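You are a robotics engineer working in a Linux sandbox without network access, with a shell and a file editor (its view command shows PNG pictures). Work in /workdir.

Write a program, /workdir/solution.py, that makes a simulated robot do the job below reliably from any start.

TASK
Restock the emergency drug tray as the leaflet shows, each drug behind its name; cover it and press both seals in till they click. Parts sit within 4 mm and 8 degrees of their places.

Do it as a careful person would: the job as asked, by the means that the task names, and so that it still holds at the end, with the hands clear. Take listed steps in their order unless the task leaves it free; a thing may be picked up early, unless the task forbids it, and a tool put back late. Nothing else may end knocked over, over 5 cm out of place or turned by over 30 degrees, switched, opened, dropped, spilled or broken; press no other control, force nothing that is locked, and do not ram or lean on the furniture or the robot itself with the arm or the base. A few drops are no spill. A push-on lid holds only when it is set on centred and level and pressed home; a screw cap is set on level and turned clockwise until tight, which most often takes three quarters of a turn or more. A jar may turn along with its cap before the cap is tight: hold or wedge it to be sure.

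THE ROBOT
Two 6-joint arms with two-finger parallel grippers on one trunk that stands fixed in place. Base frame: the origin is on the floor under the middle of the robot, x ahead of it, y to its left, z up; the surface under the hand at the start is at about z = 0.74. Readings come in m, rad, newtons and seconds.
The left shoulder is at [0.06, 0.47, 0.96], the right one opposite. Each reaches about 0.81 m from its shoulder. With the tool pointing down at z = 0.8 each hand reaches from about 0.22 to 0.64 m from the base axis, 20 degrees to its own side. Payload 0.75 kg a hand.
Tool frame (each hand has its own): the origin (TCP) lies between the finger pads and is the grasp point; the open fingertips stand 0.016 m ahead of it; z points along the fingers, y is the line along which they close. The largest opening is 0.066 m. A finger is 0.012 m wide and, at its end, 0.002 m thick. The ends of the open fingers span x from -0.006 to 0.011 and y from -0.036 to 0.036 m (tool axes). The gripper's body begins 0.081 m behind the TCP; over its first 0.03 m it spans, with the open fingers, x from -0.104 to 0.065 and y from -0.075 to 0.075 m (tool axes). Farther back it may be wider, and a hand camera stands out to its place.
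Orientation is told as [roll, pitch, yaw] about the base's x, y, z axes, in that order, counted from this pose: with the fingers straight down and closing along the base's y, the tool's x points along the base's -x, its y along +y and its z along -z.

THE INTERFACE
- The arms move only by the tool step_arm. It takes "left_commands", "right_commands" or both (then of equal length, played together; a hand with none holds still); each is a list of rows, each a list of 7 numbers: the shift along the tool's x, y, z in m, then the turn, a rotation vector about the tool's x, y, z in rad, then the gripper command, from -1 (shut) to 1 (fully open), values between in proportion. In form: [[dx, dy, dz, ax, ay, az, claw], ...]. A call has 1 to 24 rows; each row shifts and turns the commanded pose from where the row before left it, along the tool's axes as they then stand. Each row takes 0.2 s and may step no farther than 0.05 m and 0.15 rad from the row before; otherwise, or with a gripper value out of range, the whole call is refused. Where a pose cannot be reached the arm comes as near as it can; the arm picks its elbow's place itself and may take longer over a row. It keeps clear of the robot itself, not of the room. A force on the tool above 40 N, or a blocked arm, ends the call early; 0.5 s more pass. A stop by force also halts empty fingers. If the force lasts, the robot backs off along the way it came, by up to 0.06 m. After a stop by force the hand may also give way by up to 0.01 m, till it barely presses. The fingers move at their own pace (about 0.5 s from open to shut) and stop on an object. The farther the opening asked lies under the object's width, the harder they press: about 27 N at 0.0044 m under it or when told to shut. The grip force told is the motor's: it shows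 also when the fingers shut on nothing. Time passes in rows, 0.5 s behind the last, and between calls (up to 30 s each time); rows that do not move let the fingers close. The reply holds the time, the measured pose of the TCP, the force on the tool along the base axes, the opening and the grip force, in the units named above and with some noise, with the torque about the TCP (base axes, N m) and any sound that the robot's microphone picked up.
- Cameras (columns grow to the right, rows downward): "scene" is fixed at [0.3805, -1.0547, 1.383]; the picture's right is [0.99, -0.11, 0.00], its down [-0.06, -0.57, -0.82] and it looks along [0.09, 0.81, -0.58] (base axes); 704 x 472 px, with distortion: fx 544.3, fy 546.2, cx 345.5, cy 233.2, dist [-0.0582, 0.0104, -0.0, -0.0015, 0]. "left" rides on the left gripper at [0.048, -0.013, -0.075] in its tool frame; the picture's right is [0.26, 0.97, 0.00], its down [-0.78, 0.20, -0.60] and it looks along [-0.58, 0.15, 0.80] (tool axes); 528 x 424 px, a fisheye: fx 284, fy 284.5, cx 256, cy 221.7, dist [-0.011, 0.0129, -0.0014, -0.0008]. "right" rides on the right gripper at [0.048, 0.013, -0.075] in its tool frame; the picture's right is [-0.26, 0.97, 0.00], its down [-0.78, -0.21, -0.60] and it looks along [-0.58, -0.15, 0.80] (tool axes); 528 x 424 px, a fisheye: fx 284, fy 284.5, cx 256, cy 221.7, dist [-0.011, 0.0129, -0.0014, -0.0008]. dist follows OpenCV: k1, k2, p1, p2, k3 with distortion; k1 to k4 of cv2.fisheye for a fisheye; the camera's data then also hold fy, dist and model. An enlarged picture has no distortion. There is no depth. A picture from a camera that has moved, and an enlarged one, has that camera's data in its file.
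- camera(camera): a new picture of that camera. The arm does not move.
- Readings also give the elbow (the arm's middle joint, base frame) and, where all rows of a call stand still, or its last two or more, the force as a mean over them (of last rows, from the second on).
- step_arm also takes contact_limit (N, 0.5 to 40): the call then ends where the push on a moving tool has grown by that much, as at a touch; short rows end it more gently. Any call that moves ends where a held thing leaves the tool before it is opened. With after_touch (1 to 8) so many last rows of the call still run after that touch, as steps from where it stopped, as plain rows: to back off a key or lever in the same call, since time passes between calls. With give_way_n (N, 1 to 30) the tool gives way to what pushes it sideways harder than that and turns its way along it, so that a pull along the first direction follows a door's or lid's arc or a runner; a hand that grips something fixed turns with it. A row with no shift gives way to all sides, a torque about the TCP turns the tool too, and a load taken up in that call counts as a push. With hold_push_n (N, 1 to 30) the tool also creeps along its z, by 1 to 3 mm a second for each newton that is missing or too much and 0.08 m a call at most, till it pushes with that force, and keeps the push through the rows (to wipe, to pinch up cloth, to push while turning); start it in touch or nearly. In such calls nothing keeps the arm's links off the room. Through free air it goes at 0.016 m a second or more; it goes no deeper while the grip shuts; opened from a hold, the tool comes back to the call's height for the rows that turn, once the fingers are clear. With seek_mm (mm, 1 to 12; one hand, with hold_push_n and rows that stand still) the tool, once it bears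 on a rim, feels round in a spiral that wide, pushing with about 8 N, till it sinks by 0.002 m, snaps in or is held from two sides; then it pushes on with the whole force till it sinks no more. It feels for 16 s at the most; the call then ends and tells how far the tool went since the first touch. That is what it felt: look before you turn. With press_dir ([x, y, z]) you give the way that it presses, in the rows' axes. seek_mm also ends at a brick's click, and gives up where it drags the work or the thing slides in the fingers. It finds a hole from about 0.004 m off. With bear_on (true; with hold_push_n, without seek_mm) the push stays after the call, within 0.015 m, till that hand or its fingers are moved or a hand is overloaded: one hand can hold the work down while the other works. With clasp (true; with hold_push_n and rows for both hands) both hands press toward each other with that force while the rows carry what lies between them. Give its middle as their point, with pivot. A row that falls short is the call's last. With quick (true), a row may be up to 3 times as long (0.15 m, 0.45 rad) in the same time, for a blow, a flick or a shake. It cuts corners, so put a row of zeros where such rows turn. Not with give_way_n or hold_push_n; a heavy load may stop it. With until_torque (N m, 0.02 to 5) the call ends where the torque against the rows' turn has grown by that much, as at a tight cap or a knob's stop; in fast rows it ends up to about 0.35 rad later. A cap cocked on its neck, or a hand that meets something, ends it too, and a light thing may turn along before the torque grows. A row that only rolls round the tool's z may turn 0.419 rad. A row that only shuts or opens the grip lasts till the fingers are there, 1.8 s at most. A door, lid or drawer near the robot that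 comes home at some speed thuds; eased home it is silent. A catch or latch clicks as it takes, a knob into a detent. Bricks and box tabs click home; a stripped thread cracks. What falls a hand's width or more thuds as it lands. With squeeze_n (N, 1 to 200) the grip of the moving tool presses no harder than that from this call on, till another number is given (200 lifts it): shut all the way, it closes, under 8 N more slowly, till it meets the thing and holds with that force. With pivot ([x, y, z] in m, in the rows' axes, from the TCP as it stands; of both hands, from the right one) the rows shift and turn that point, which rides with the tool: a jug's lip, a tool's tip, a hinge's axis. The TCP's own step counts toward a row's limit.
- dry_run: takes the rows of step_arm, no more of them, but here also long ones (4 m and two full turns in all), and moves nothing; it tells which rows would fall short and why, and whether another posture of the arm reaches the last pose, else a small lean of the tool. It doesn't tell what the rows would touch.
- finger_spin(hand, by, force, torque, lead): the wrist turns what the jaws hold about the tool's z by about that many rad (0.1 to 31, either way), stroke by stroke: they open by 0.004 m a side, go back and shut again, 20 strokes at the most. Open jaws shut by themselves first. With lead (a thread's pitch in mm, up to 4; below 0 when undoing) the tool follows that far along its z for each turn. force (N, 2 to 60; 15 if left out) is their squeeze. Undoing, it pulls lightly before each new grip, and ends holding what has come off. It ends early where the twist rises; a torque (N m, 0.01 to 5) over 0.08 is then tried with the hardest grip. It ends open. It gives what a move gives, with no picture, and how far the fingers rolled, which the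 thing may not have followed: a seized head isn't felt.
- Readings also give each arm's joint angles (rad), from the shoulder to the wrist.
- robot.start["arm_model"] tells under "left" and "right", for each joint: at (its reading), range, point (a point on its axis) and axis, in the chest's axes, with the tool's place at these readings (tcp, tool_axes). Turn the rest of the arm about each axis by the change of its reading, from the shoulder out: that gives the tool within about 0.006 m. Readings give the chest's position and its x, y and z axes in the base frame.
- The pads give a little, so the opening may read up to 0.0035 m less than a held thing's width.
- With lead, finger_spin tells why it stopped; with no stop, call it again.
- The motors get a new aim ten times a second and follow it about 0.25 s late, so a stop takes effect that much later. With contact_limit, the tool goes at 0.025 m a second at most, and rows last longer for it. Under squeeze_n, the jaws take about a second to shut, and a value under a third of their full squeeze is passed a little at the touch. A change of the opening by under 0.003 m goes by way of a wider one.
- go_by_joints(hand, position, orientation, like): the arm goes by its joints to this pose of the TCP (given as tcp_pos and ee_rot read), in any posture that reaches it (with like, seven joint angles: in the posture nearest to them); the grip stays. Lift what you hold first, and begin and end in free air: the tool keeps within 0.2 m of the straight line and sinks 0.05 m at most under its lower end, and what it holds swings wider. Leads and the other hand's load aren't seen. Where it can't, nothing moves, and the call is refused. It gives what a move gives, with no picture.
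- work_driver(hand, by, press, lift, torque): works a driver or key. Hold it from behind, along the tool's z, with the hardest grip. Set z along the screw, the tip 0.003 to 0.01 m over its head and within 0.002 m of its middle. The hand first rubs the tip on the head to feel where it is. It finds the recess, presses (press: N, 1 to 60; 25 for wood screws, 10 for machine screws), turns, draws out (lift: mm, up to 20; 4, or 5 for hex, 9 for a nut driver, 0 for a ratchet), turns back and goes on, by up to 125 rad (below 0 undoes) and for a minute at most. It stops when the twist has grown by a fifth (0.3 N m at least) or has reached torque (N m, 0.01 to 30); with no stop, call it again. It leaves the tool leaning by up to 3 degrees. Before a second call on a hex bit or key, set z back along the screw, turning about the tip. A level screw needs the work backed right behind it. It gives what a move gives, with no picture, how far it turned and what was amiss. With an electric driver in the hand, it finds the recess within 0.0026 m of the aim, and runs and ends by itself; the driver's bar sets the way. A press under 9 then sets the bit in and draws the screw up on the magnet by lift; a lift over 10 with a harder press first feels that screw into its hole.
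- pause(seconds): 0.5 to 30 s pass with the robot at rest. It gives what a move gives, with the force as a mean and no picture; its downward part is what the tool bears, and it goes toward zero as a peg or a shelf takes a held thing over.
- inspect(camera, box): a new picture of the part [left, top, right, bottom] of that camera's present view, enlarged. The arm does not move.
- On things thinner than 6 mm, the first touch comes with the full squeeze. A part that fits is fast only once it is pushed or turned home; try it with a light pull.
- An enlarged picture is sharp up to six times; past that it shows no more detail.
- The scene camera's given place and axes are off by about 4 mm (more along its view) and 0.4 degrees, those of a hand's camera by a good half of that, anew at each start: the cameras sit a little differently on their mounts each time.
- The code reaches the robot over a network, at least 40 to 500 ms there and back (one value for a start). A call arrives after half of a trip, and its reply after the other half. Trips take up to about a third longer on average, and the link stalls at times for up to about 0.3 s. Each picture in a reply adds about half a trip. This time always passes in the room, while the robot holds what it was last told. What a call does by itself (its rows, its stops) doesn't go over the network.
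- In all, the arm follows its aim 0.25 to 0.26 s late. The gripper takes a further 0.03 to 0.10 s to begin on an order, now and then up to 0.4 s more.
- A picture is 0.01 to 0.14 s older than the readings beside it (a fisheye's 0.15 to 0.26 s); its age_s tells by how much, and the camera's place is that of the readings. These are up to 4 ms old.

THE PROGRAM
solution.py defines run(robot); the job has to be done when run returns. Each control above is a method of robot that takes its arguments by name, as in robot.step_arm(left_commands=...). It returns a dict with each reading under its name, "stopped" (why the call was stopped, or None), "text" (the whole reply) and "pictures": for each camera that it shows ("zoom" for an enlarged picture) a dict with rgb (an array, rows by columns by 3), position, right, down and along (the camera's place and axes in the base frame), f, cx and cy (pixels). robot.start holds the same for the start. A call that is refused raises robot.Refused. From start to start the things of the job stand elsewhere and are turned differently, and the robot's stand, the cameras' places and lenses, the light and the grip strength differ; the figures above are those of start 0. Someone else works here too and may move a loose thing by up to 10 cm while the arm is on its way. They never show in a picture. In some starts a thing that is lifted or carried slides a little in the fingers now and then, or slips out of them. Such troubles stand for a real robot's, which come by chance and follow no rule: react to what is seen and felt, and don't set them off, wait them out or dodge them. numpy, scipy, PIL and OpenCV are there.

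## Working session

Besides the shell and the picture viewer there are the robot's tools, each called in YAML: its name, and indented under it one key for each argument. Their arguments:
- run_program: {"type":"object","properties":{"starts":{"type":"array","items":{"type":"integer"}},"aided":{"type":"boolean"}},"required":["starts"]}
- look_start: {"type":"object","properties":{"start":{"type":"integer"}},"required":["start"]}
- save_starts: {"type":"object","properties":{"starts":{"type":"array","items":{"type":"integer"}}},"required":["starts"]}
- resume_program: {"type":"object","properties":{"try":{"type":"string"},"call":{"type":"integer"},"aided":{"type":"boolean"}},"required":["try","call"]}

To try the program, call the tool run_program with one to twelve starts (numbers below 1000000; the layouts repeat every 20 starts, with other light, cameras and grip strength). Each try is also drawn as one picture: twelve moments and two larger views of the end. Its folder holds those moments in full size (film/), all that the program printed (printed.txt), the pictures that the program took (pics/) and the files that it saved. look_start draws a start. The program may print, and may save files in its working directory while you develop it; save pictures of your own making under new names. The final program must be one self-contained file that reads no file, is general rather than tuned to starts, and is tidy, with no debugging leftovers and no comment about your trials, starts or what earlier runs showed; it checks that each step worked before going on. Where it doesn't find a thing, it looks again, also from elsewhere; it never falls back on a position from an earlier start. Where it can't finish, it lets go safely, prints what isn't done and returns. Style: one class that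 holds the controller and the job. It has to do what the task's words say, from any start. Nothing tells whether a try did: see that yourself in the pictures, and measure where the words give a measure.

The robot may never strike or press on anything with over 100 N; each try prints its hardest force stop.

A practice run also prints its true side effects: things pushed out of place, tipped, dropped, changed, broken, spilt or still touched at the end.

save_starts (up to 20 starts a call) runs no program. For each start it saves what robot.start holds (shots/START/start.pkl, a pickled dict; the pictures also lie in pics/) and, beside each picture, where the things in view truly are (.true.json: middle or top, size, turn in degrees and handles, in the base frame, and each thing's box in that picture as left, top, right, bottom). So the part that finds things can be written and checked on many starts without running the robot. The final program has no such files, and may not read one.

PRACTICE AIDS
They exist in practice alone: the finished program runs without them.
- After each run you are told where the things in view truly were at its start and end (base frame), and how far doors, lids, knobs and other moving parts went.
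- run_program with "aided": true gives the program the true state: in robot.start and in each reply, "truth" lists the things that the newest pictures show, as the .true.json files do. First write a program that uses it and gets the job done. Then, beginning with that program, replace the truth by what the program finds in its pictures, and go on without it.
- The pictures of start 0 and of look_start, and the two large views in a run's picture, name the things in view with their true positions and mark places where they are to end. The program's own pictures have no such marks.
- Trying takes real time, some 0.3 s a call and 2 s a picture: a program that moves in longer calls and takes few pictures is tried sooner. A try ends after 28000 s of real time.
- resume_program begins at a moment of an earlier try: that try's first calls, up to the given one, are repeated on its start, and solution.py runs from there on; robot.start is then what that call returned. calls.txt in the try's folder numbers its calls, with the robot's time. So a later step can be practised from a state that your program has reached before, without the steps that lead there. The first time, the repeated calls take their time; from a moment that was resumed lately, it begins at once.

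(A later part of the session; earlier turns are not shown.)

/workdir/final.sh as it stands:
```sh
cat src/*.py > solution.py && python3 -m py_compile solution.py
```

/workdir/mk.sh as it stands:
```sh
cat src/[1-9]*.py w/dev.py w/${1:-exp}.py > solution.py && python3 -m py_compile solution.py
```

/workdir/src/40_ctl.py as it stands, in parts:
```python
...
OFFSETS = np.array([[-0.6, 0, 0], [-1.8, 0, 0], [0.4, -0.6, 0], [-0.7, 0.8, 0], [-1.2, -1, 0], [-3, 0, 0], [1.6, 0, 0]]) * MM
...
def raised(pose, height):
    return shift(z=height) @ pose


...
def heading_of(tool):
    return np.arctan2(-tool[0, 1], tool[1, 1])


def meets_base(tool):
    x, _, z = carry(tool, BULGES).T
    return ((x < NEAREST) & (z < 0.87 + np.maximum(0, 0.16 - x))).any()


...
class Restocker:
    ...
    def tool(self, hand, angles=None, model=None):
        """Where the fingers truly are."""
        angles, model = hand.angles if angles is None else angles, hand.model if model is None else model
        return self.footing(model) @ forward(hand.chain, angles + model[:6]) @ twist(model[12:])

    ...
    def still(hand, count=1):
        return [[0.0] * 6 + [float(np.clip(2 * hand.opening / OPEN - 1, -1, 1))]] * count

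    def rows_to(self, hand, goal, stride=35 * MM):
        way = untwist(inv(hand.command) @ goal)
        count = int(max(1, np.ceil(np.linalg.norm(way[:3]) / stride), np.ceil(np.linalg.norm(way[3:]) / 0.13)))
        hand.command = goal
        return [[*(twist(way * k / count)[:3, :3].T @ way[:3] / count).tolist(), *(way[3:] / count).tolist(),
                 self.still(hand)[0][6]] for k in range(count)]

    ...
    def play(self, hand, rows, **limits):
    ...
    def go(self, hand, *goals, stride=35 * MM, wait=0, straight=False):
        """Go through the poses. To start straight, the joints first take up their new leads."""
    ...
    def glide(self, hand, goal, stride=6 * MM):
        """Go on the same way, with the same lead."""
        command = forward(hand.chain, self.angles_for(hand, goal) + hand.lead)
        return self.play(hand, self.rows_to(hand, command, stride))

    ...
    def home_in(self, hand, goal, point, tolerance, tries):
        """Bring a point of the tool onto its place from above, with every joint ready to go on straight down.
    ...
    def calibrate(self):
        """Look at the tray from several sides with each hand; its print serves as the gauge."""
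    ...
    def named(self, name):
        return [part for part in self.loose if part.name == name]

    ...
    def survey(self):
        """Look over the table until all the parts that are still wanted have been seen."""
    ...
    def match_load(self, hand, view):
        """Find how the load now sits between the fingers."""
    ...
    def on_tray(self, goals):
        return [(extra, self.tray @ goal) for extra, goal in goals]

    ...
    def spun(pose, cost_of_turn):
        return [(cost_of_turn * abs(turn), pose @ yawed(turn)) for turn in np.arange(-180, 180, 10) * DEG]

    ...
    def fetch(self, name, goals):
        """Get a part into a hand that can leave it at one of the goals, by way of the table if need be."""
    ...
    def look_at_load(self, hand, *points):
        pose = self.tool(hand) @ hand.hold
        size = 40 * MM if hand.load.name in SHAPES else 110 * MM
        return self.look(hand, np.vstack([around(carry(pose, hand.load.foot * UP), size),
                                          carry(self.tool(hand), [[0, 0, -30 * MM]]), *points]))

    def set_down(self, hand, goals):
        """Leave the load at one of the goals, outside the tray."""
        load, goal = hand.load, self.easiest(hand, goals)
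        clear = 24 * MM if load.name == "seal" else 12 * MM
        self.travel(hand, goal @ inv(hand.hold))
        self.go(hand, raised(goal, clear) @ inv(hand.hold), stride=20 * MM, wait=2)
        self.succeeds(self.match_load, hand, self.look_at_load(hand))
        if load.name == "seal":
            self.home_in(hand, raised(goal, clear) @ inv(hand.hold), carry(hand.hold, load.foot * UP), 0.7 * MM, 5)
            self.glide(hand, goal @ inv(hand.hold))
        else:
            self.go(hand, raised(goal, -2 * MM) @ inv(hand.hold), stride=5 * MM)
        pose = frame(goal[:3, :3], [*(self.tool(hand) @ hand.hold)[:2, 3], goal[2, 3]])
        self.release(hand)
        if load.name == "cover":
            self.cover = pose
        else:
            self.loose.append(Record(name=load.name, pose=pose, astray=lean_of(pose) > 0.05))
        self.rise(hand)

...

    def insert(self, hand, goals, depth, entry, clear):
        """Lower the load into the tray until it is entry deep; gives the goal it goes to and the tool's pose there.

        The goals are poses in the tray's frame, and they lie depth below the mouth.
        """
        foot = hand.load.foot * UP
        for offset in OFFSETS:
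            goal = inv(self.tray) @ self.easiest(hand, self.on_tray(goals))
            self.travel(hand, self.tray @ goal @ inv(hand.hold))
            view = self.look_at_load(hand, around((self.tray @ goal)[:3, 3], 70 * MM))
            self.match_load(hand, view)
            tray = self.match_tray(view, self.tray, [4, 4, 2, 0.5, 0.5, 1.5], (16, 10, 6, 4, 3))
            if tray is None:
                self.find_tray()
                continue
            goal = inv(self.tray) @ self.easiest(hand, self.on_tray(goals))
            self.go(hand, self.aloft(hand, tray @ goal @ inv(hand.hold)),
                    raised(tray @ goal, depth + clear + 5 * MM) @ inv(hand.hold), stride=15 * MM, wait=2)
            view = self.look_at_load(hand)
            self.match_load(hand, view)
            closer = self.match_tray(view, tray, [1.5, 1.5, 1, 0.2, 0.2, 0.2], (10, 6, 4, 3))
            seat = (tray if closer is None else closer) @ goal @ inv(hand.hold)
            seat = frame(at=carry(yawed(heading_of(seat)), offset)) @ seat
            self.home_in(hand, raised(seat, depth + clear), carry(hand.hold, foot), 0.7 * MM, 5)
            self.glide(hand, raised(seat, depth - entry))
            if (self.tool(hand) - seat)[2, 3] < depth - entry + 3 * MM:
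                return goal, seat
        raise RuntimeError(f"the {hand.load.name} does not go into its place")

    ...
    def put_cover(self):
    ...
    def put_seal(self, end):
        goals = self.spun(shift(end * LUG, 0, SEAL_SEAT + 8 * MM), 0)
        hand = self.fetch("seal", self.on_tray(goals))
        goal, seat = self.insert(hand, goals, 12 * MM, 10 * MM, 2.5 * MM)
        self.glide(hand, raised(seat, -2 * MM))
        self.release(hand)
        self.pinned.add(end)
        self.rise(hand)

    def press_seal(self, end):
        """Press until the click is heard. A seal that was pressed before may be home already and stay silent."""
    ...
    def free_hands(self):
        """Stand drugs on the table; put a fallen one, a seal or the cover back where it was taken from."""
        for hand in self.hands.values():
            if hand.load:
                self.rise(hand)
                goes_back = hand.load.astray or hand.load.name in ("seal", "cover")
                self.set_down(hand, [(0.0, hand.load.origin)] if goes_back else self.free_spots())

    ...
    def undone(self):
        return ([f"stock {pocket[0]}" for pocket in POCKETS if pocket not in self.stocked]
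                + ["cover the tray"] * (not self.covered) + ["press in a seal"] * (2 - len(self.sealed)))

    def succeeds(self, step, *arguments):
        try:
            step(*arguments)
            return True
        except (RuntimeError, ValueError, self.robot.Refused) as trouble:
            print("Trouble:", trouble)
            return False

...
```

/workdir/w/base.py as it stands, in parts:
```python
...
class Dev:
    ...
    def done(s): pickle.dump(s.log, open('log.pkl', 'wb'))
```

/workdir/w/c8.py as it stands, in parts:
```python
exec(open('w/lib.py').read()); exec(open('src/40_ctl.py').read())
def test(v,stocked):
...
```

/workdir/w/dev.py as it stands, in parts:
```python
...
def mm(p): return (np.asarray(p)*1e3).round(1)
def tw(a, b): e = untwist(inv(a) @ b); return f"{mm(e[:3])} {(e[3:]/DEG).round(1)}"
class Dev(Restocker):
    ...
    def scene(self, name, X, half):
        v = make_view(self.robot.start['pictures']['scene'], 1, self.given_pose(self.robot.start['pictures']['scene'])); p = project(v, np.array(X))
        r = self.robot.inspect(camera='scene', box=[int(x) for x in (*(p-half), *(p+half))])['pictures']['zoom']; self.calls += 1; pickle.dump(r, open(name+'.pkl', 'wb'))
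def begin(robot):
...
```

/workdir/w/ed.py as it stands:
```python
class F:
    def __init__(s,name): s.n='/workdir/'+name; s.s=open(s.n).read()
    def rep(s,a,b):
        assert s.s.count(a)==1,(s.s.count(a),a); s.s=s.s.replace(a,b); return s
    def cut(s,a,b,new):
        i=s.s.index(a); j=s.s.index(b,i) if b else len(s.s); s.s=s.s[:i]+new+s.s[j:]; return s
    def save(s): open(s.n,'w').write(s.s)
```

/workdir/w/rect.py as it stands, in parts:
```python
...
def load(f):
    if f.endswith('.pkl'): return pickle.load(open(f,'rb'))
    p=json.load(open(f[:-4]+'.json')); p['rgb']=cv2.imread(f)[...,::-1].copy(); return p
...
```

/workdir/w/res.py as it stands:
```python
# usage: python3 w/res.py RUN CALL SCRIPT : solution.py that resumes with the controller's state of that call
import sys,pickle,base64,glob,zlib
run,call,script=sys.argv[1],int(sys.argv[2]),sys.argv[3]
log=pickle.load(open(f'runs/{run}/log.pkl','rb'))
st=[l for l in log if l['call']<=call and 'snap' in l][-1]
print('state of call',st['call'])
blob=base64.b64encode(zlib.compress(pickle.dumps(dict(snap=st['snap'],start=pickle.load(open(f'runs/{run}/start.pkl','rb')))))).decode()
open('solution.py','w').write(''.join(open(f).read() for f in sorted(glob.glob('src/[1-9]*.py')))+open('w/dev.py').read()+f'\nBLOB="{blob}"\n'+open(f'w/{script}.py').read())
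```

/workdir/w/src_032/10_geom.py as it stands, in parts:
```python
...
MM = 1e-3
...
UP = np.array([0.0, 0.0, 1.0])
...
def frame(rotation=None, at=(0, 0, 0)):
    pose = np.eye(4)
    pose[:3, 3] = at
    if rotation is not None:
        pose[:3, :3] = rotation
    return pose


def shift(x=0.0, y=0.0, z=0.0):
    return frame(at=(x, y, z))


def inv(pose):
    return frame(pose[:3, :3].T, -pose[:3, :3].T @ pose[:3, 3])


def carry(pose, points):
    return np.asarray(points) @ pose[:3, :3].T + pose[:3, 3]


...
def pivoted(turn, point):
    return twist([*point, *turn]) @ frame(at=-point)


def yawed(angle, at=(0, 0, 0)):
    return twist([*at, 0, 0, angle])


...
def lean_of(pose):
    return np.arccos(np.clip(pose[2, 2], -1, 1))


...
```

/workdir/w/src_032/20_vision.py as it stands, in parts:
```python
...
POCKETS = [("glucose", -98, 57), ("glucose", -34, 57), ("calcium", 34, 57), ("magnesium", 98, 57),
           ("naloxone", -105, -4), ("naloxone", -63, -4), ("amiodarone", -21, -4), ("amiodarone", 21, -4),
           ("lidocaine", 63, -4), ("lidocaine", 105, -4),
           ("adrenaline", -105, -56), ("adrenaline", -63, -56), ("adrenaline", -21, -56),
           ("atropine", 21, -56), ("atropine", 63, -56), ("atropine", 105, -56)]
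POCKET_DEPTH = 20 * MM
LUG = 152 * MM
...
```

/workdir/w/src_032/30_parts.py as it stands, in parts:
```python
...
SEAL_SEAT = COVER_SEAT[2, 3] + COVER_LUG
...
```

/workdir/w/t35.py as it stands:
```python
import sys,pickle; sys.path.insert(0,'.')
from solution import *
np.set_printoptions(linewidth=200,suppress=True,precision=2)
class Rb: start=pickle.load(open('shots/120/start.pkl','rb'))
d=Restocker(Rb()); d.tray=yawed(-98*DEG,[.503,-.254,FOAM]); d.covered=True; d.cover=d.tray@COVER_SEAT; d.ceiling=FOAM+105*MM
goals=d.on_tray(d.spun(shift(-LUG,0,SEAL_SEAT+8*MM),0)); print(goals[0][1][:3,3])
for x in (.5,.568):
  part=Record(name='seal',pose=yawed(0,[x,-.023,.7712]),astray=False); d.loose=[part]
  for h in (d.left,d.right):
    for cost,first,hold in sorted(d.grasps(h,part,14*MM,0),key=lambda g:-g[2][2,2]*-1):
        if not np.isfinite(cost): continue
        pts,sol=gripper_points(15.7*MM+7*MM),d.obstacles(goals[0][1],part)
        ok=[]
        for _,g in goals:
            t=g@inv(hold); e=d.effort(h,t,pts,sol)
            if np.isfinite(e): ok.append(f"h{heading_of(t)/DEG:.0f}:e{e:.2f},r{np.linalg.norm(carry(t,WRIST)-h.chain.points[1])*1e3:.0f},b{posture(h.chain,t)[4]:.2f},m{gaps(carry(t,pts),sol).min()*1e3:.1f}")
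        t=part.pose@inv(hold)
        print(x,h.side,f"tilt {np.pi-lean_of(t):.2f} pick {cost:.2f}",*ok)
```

```bash
cd /workdir; grep -n "SEAL_SEAT\|COVER_SEAT =\|LUG =" src/[123]*.py; cat > w/push.py <<'E'
def run(robot):
    d = begin(robot); h = d.left
    try:
        def tip(): return mm(carry(inv(d.tray) @ d.tool(h) @ h.hold, h.load.foot*UP))
        print('tip', tip()); d.scene('s0', carry(d.tray, [-LUG, 0, .02]), 40); d.look_at_load(h)
        cmd = h.command.copy()
        for k in range(4):
            d.play(h, d.rows_to(h, raised(h.command, -4*MM)) + d.still(h))
            print('down', 4*k+4, tip(), d.state['left_contact_force'])
            if tip()[2] < -5: break
        v = d.look_at_load(h); b = h.hold; d.match_load(h, v); print(tw(b, h.hold), tip())
    except Exception: traceback.print_exc()
    finally: d.done()
E
python3 w/res.py 052_start80 469 push
```

```text
src/20_vision.py:299:LUG = 152 * MM
src/30_parts.py:9:COVER_LUG = -55 * MM
src/30_parts.py:10:COVER_SEAT = shift(z=59 * MM)
src/30_parts.py:11:SEAL_SEAT = COVER_SEAT[2, 3] + COVER_LUG
state of call 469
```

resume_program:
  try: "052_start80"
  call: 469

```text
start 80: the program ran to its end; ended at 728 s after 4 calls; force stops 0; side effects: crash seal0 is still touched; picture: runs/053_start80/film.png
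truly, at the start (base frame, m): emergency drug tray middle [0.504, -0.254, 0.757], turned -98.0 degrees; adrenaline vial middle [0.383, -0.026, 0.772], turned -115.0 degrees; adrenaline vial middle [0.328, 0.028, 0.772], turned -78.0 degrees; adrenaline vial middle [0.438, 0.082, 0.772], turned -91.0 degrees; atropine vial middle [0.383, 0.136, 0.772], turned -104.0 degrees; atropine vial middle [0.438, -0.026, 0.772], turned -67.0 degrees; atropine vial middle [0.328, 0.136, 0.772], turned -80.0 degrees; naloxone vial middle [0.383, 0.082, 0.772], turned -93.0 degrees; naloxone vial middle [0.438, 0.028, 0.772], turned -106.0 degrees; amiodarone vial middle [0.328, -0.026, 0.772], turned -69.0 degrees; amiodarone vial middle [0.438, 0.136, 0.772], turned -82.0 degrees; lidocaine vial middle [0.328, 0.082, 0.772], turned -95.0 degrees; lidocaine vial middle [0.383, 0.028, 0.772], turned -108.0 degrees; glucose vial middle [0.503, 0.127, 0.782], turned -98.0 degrees; calcium carton middle [0.573, 0.125, 0.779], turned -85.0 degrees; glucose vial middle [0.503, 0.052, 0.782], turned -78.0 degrees
truly, at the end (base frame, m): emergency drug tray middle [0.503, -0.254, 0.757], turned -98.0 degrees; adrenaline vial middle [0.456, -0.183, 0.78], turned -103.0 degrees; adrenaline vial middle [0.461, -0.142, 0.78], turned -86.0 degrees; adrenaline vial middle [0.45, -0.226, 0.78], turned -80.0 degrees; atropine vial middle [0.434, -0.349, 0.78], turned -102.0 degrees; atropine vial middle [0.444, -0.267, 0.78], turned -62.0 degrees; atropine vial middle [0.44, -0.308, 0.78], turned -78.0 degrees; naloxone vial middle [0.507, -0.19, 0.78], turned -130.0 degrees; naloxone vial middle [0.513, -0.149, 0.78], turned -114.0 degrees; amiodarone vial middle [0.502, -0.232, 0.78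], turned -77.0 degrees; amiodarone vial middle [0.496, -0.273, 0.78], turned -81.0 degrees; lidocaine vial middle [0.49, -0.315, 0.78], turned -103.0 degrees; lidocaine vial middle [0.484, -0.357, 0.78], turned -104.0 degrees; glucose vial middle [0.564, -0.226, 0.79], turned -106.0 degrees; calcium carton middle [0.555, -0.294, 0.787], turned -98.0 degrees; glucose vial middle [0.572, -0.164, 0.79], turned -95.0 degrees
tip [-152.    -0.2   -2. ]
down 4 [-152.1    0.1   -7.7] [-5.6, 5.1, 3.2]
[-0.   0.1  0.2] [ 2.9 -1.   0. ] [-151.2    0.8   -7.4]
```

```bash
cd /workdir; sh final.sh; python3 w/t35.py; sed -n 1,234p src/30_parts.py | grep -n "def gripper_points" -A28; grep -n "def cover_solids" -A14 src/30_parts.py; grep -n "def posture" -A22 src/10_geom.py;  grep -n "def pivoted" -A6 src/10_geom.py
```

```text
[ 0.52 -0.1   0.79]
0.5 left tilt 0.45 pick 0.24
0.5 left tilt 0.52 pick 0.13
0.5 left tilt 0.60 pick 0.20
0.5 left tilt 0.67 pick 0.36
0.5 left tilt 0.75 pick 0.49
0.5 left tilt 0.82 pick 0.65 h-58:e0.91,r585,b0.48,m5.0 h-48:e1.23,r584,b0.46,m4.0
0.5 left tilt 0.90 pick 0.81 h-68:e0.64,r583,b0.48,m6.5 h-58:e0.87,r575,b0.33,m5.1 h-48:e1.21,r574,b0.30,m4.1
0.5 right tilt 0.30 pick 0.27
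0.5 right tilt 0.38 pick 0.14
0.5 right tilt 0.45 pick 0.18
0.5 right tilt 0.52 pick 0.27
0.5 right tilt 0.60 pick 0.36
0.5 right tilt 0.67 pick 0.44
0.5 right tilt 0.75 pick 0.55
0.5 right tilt 0.82 pick 0.68
0.5 right tilt 0.90 pick 0.83
0.568 left tilt 0.68 pick 0.48
0.568 left tilt 0.75 pick 0.43
0.568 left tilt 0.82 pick 0.63 h-58:e0.91,r585,b0.48,m5.0 h-48:e1.23,r584,b0.46,m4.0
0.568 left tilt 0.90 pick 0.77 h-68:e0.64,r583,b0.48,m6.5 h-58:e0.87,r575,b0.33,m5.1 h-48:e1.21,r574,b0.30,m4.1
0.568 right tilt 0.52 pick 0.45
0.568 right tilt 0.60 pick 0.72
0.568 right tilt 0.67 pick 0.74
0.568 right tilt 0.75 pick 0.72
0.568 right tilt 0.82 pick 0.72
0.568 right tilt 0.90 pick 0.86
178:def gripper_points(opening):
179-    """Points on the outside of the fingers, the camera and the gripper's body."""
180-    points = []
181-    for side in (-1, 1):
182-        for back in np.arange(0, 75, 5) * MM:
183-            far, near = finger_edges(opening, side, back)
184-            near[0] += 7 * MM * (back > 57 * MM)
185-            points += [[x, y, near[2]] for x in np.linspace(far[0], near[0], 4) for y in (far[1], near[1])]
186-    camera = [[x, y, -75 + 0.77 * (x - 48)] for x in (32, 48, 64) for y in range(-36, 37, 12)]
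187-    body = [[x, y, -81] for x in np.linspace(-104, 65, 10) for y in np.linspace(-75, 75, 9) if abs(x) < 50 or abs(y) < 40]
188-    return np.vstack([points, np.array(camera + body) * MM])
189-
190-
191-# ---------------------------------------------------------------- solids
192-
193-def solid(pose, length, width, low, high, is_round=False):
194-    radius = length / 2 * is_round
195-    return Record(back=inv(pose), half=np.array([length, width]) / 2 - radius, radius=radius, low=low, high=high)
196-
197-
198-def part_solids(part):
199-    shape = SHAPES[part.name]
200-    return [solid(part.pose, shape.length, shape.width, min(shape.foot, 0), shape.height, shape.is_round)]
201-
202-
203-def tray_solids(pose):
204-    return [solid(pose, 260 * MM, 180 * MM, -34 * MM, 0), solid(pose, 332 * MM, 32 * MM, -34 * MM, 0),
205-            solid(pose, 276 * MM, 196 * MM, -34 * MM, -24 * MM)]
206-
208:def cover_solids(pose):
209-    return [solid(pose, 268 * MM, 188 * MM, -COVER_HEIGHT, 0), solid(pose, 80 * MM, 14 * MM, 0, 26 * MM),
210-            solid(pose, 332 * MM, 32 * MM, -COVER_HEIGHT, COVER_LUG)]
211-
212-
213-def cover_screens(pose):
214-    """The parts of the cover that cannot be seen through."""
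215-    labels = [solid(pose @ shift(y=side * 60 * MM), 120 * MM, 24 * MM, -2 * MM, 2 * MM) for side in (-1, 1)]
216-    return labels + [solid(pose, 80 * MM, 14 * MM, 0, 26 * MM)]
217-
218-
219-def is_hidden(points, eye, solids):
220-    rays = points[..., None, :] + unit(eye - points)[..., None, :] * np.arange(4, 200, 4)[:, None] * MM
221-    return gaps(rays, solids).min(-1) < 0.5 * MM
222-
105:def posture(chain, tool):
106-    """The joint angles, with the elbow up and the wrist bent down, that bring the tool to this pose."""
107-    arm = carry(tool, WRIST) - chain.points[1]
108-    reach, bearing = np.linalg.norm(arm), np.arctan2(arm[1], arm[0])
109-    slope = np.arccos(arm[2] / reach)
110-    upper, fore = (np.arccos(np.clip((a * a + reach * reach - b * b) / (2 * a * reach), -1, 1))
111-                   for a, b in ((UPPER_ARM, FOREARM), (FOREARM, UPPER_ARM)))
112-    wrist = (yawed(bearing) @ twist([0, 0, 0, 0, slope + fore, 0]))[:3, :3].T @ tool[:3, :3]
113-    sign = np.sign(chain.axes[0][2])
114-    return np.array([sign * bearing, slope - upper - CRANK, upper + fore + CRANK, sign * np.arctan2(wrist[1, 2], wrist[0, 2]),
115-                     np.arccos(np.clip(wrist[2, 2], -1, 1)), sign * np.arctan2(wrist[2, 1], -wrist[2, 0])])
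116-
117-
118-def inverse(chain, goal, angles):
119-    """Joint angles near the given ones that reach the goal, and how far they miss it."""
120-    angles = np.array(angles, float)
121-    for _ in range(60):
122-        pose, jacobian = forward(chain, angles, True)
123-        error = np.r_[goal[:3, 3] - pose[:3, 3], cv2.Rodrigues(goal[:3, :3] @ pose[:3, :3].T)[0].ravel()]
124-        if np.abs(error).max() < 2e-5:
125-            break
126-        step = np.linalg.solve(jacobian.T @ jacobian + 1e-6 * np.eye(6), jacobian.T @ error)
127-        angles = np.clip(angles + step * min(1, 0.3 / np.abs(step).max()), *chain.limits.T)
48:def pivoted(turn, point):
49-    return twist([*point, *turn]) @ frame(at=-point)
50-
51-
52-def yawed(angle, at=(0, 0, 0)):
53-    return twist([*at, 0, 0, angle])
54-
```

```bash
cd /workdir; cp -r src w/src_050; python3 - <<'E'
import sys; sys.path.insert(0,'w')
from ed import F
f=F('src/40_ctl.py')
f.rep('''def meets_base(tool):''','''def beside(tool, offset):
    return frame(at=carry(yawed(heading_of(tool)), offset)) @ tool


def meets_base(tool):''')
f.rep('''        if load.name == "seal":
            self.home_in(hand, raised(goal, clear) @ inv(hand.hold), carry(hand.hold, load.foot * UP), 0.7 * MM, 5)
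            self.glide(hand, goal @ inv(hand.hold))
        else:
''','''        if load.name == "seal":
            for seat in (beside(goal @ inv(hand.hold), offset) for offset in OFFSETS):
                if self.enters(hand, seat, -load.foot, 10 * MM, 4 * MM):
                    self.glide(hand, seat)
                    break
                self.go(hand, raised(seat, clear + 5 * MM), straight=True)
        else:
''')
f.rep('''    def insert(self, hand, goals, depth, entry, clear):
        """Lower the load into the tray until it is entry deep; gives the goal it goes to and the tool's pose there.

        The goals are poses in the tray's frame, and they lie depth below the mouth.
        """
        foot = hand.load.foot * UP
''','''    def enters(self, hand, seat, depth, entry, clear):
        """Lower the load into a mouth, which lies depth above the seat; tells whether it gets about entry deep.

        A load that has caught the mouth but then sticks is pushed on a little.
        """
        self.home_in(hand, raised(seat, depth + clear), carry(hand.hold, hand.load.foot * UP), 0.7 * MM, 5)
        for beyond in (0, 4 * MM, 7 * MM):
            self.glide(hand, raised(seat, depth - entry - beyond))
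            sunk = depth - (self.tool(hand) - seat)[2, 3]
            if sunk > entry - 3 * MM + beyond / 2:
                return True
            if sunk < 3 * MM:
                break
        return False

    def insert(self, hand, goals, depth, entry, clear):
        """Lower the load into the tray until it is entry deep; gives the goal it goes to and the tool's pose there.

        The goals are poses in the tray's frame, and they lie depth below the mouth.
        """
''')
f.rep('''            seat = (tray if closer is None else closer) @ goal @ inv(hand.hold)
            seat = frame(at=carry(yawed(heading_of(seat)), offset)) @ seat
            self.home_in(hand, raised(seat, depth + clear), carry(hand.hold, foot), 0.7 * MM, 5)
            self.glide(hand, raised(seat, depth - entry))
            if (self.tool(hand) - seat)[2, 3] < depth - entry + 3 * MM:
                return goal, seat
''','''            seat = beside((tray if closer is None else closer) @ goal @ inv(hand.hold), offset)
            if self.enters(hand, seat, depth, entry, clear):
                return goal, seat
''')
f.rep('''        goals = self.spun(shift(end * LUG, 0, SEAL_SEAT + 8 * MM), 0)
        hand = self.fetch("seal", self.on_tray(goals))
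        goal, seat = self.insert(hand, goals, 12 * MM, 10 * MM, 2.5 * MM)
''','''        """Stand a seal in its lug. It may go in leaning a little where the hand does not reach otherwise."""
        upright = self.spun(shift(end * LUG, 0, SEAL_SEAT + 8 * MM), 0)
        hand = self.fetch("seal", self.on_tray(upright))
        goals = [(12 * abs(lean), goal @ pivoted(lean * hand.hold[1, :3], hand.load.foot * UP))
                 for _, goal in upright for lean in (0, -0.06, 0.06, -0.12, 0.12)]
        _, seat = self.insert(hand, goals, 12 * MM, 10 * MM, 2.5 * MM)
''')
f.save()
E
grep -n '"seal"' src/30_parts.py; diff w/src_050/40_ctl.py src/40_ctl.py | head -100
```

```text
93:    return seal if name == "seal" else vial if shape.is_round else carton
40a41,44
> def beside(tool, offset):
>     return frame(at=carry(yawed(heading_of(tool)), offset)) @ tool
> 
> 
728,729c732,736
<             self.home_in(hand, raised(goal, clear) @ inv(hand.hold), carry(hand.hold, load.foot * UP), 0.7 * MM, 5)
<             self.glide(hand, goal @ inv(hand.hold))
---
>             for seat in (beside(goal @ inv(hand.hold), offset) for offset in OFFSETS):
>                 if self.enters(hand, seat, -load.foot, 10 * MM, 4 * MM):
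>                     self.glide(hand, seat)
>                     break
>                 self.go(hand, raised(seat, clear + 5 * MM), straight=True)
755a763,777
>     def enters(self, hand, seat, depth, entry, clear):
>         """Lower the load into a mouth, which lies depth above the seat; tells whether it gets about entry deep.
> 
>         A load that has caught the mouth but then sticks is pushed on a little.
>         """
>         self.home_in(hand, raised(seat, depth + clear), carry(hand.hold, hand.load.foot * UP), 0.7 * MM, 5)
>         for beyond in (0, 4 * MM, 7 * MM):
>             self.glide(hand, raised(seat, depth - entry - beyond))
>             sunk = depth - (self.tool(hand) - seat)[2, 3]
>             if sunk > entry - 3 * MM + beyond / 2:
>                 return True
>             if sunk < 3 * MM:
>                 break
>         return False
> 
761d782
<         foot = hand.load.foot * UP
777,781c798,799
<             seat = (tray if closer is None else closer) @ goal @ inv(hand.hold)
<             seat = frame(at=carry(yawed(heading_of(seat)), offset)) @ seat
<             self.home_in(hand, raised(seat, depth + clear), carry(hand.hold, foot), 0.7 * MM, 5)
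<             self.glide(hand, raised(seat, depth - entry))
<             if (self.tool(hand) - seat)[2, 3] < depth - entry + 3 * MM:
---
>             seat = beside((tray if closer is None else closer) @ goal @ inv(hand.hold), offset)
>             if self.enters(hand, seat, depth, entry, clear):
863,865c881,886
<         goals = self.spun(shift(end * LUG, 0, SEAL_SEAT + 8 * MM), 0)
<         hand = self.fetch("seal", self.on_tray(goals))
<         goal, seat = self.insert(hand, goals, 12 * MM, 10 * MM, 2.5 * MM)
---
>         """Stand a seal in its lug. It may go in leaning a little where the hand does not reach otherwise."""
>         upright = self.spun(shift(end * LUG, 0, SEAL_SEAT + 8 * MM), 0)
>         hand = self.fetch("seal", self.on_tray(upright))
>         goals = [(12 * abs(lean), goal @ pivoted(lean * hand.hold[1, :3], hand.load.foot * UP))
>                  for _, goal in upright for lean in (0, -0.06, 0.06, -0.12, 0.12)]
>         _, seat = self.insert(hand, goals, 12 * MM, 10 * MM, 2.5 * MM)
```

```bash
cd /workdir; cat > w/lug.py <<'E'
def run(robot):
    d = begin(robot)
    try:
        d.calibrate()
        d.stocked = {p: shift(p[1]*MM, p[2]*MM, -POCKET_DEPTH) for p in POCKETS}; d.filled = True
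        d.put_cover()
        calls = []
        enters = d.enters
        def spy(hand, seat, depth, entry, clear):
            c = d.calls; n = len(d.log); r = enters(hand, seat, depth, entry, clear)
            calls.append(('Y' if r else 'n') + f"{(depth - (d.tool(hand) - seat)[2, 3])*1e3:.1f}"); return r
        d.enters = spy
        for k, leans in enumerate([None, (0.06, -0.06), None, (0.12, -0.12), None, None]):
            d.survey()
            if len(d.named('seal')) < 2 or any(p.astray for p in d.loose): print('seal astray'); break
            upright = d.spun(shift(-LUG, 0, SEAL_SEAT + 8 * MM), 0)
            hand = d.fetch('seal', d.on_tray(upright))
            goals = [(12 * abs(lean), goal @ pivoted(lean * hand.hold[1, :3], hand.load.foot * UP)) for _, goal in upright for lean in leans or (0, -0.06, 0.06, -0.12, 0.12)]
            for rep in range(2):
                got = []
                ok = d.succeeds(lambda: got.append(d.insert(hand, goals, 12 * MM, 10 * MM, 2.5 * MM)))
                if got: calls.append(f"l{lean_of(got[0][0]):.2f}")
                calls.append('|')
            calls.append('back'); d.free_hands()
            print(k, hand.side, *calls); calls.clear()
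        d.survey()
        for end in (-1, 1):
            d.put_seal(end); d.press_seal(end)
        print('end', *calls, d.undone())
    except Exception: traceback.print_exc(); traceback.print_exc(file=d.out)
    finally: d.done()
E
sh mk.sh lug
```

```text
(no output)
```

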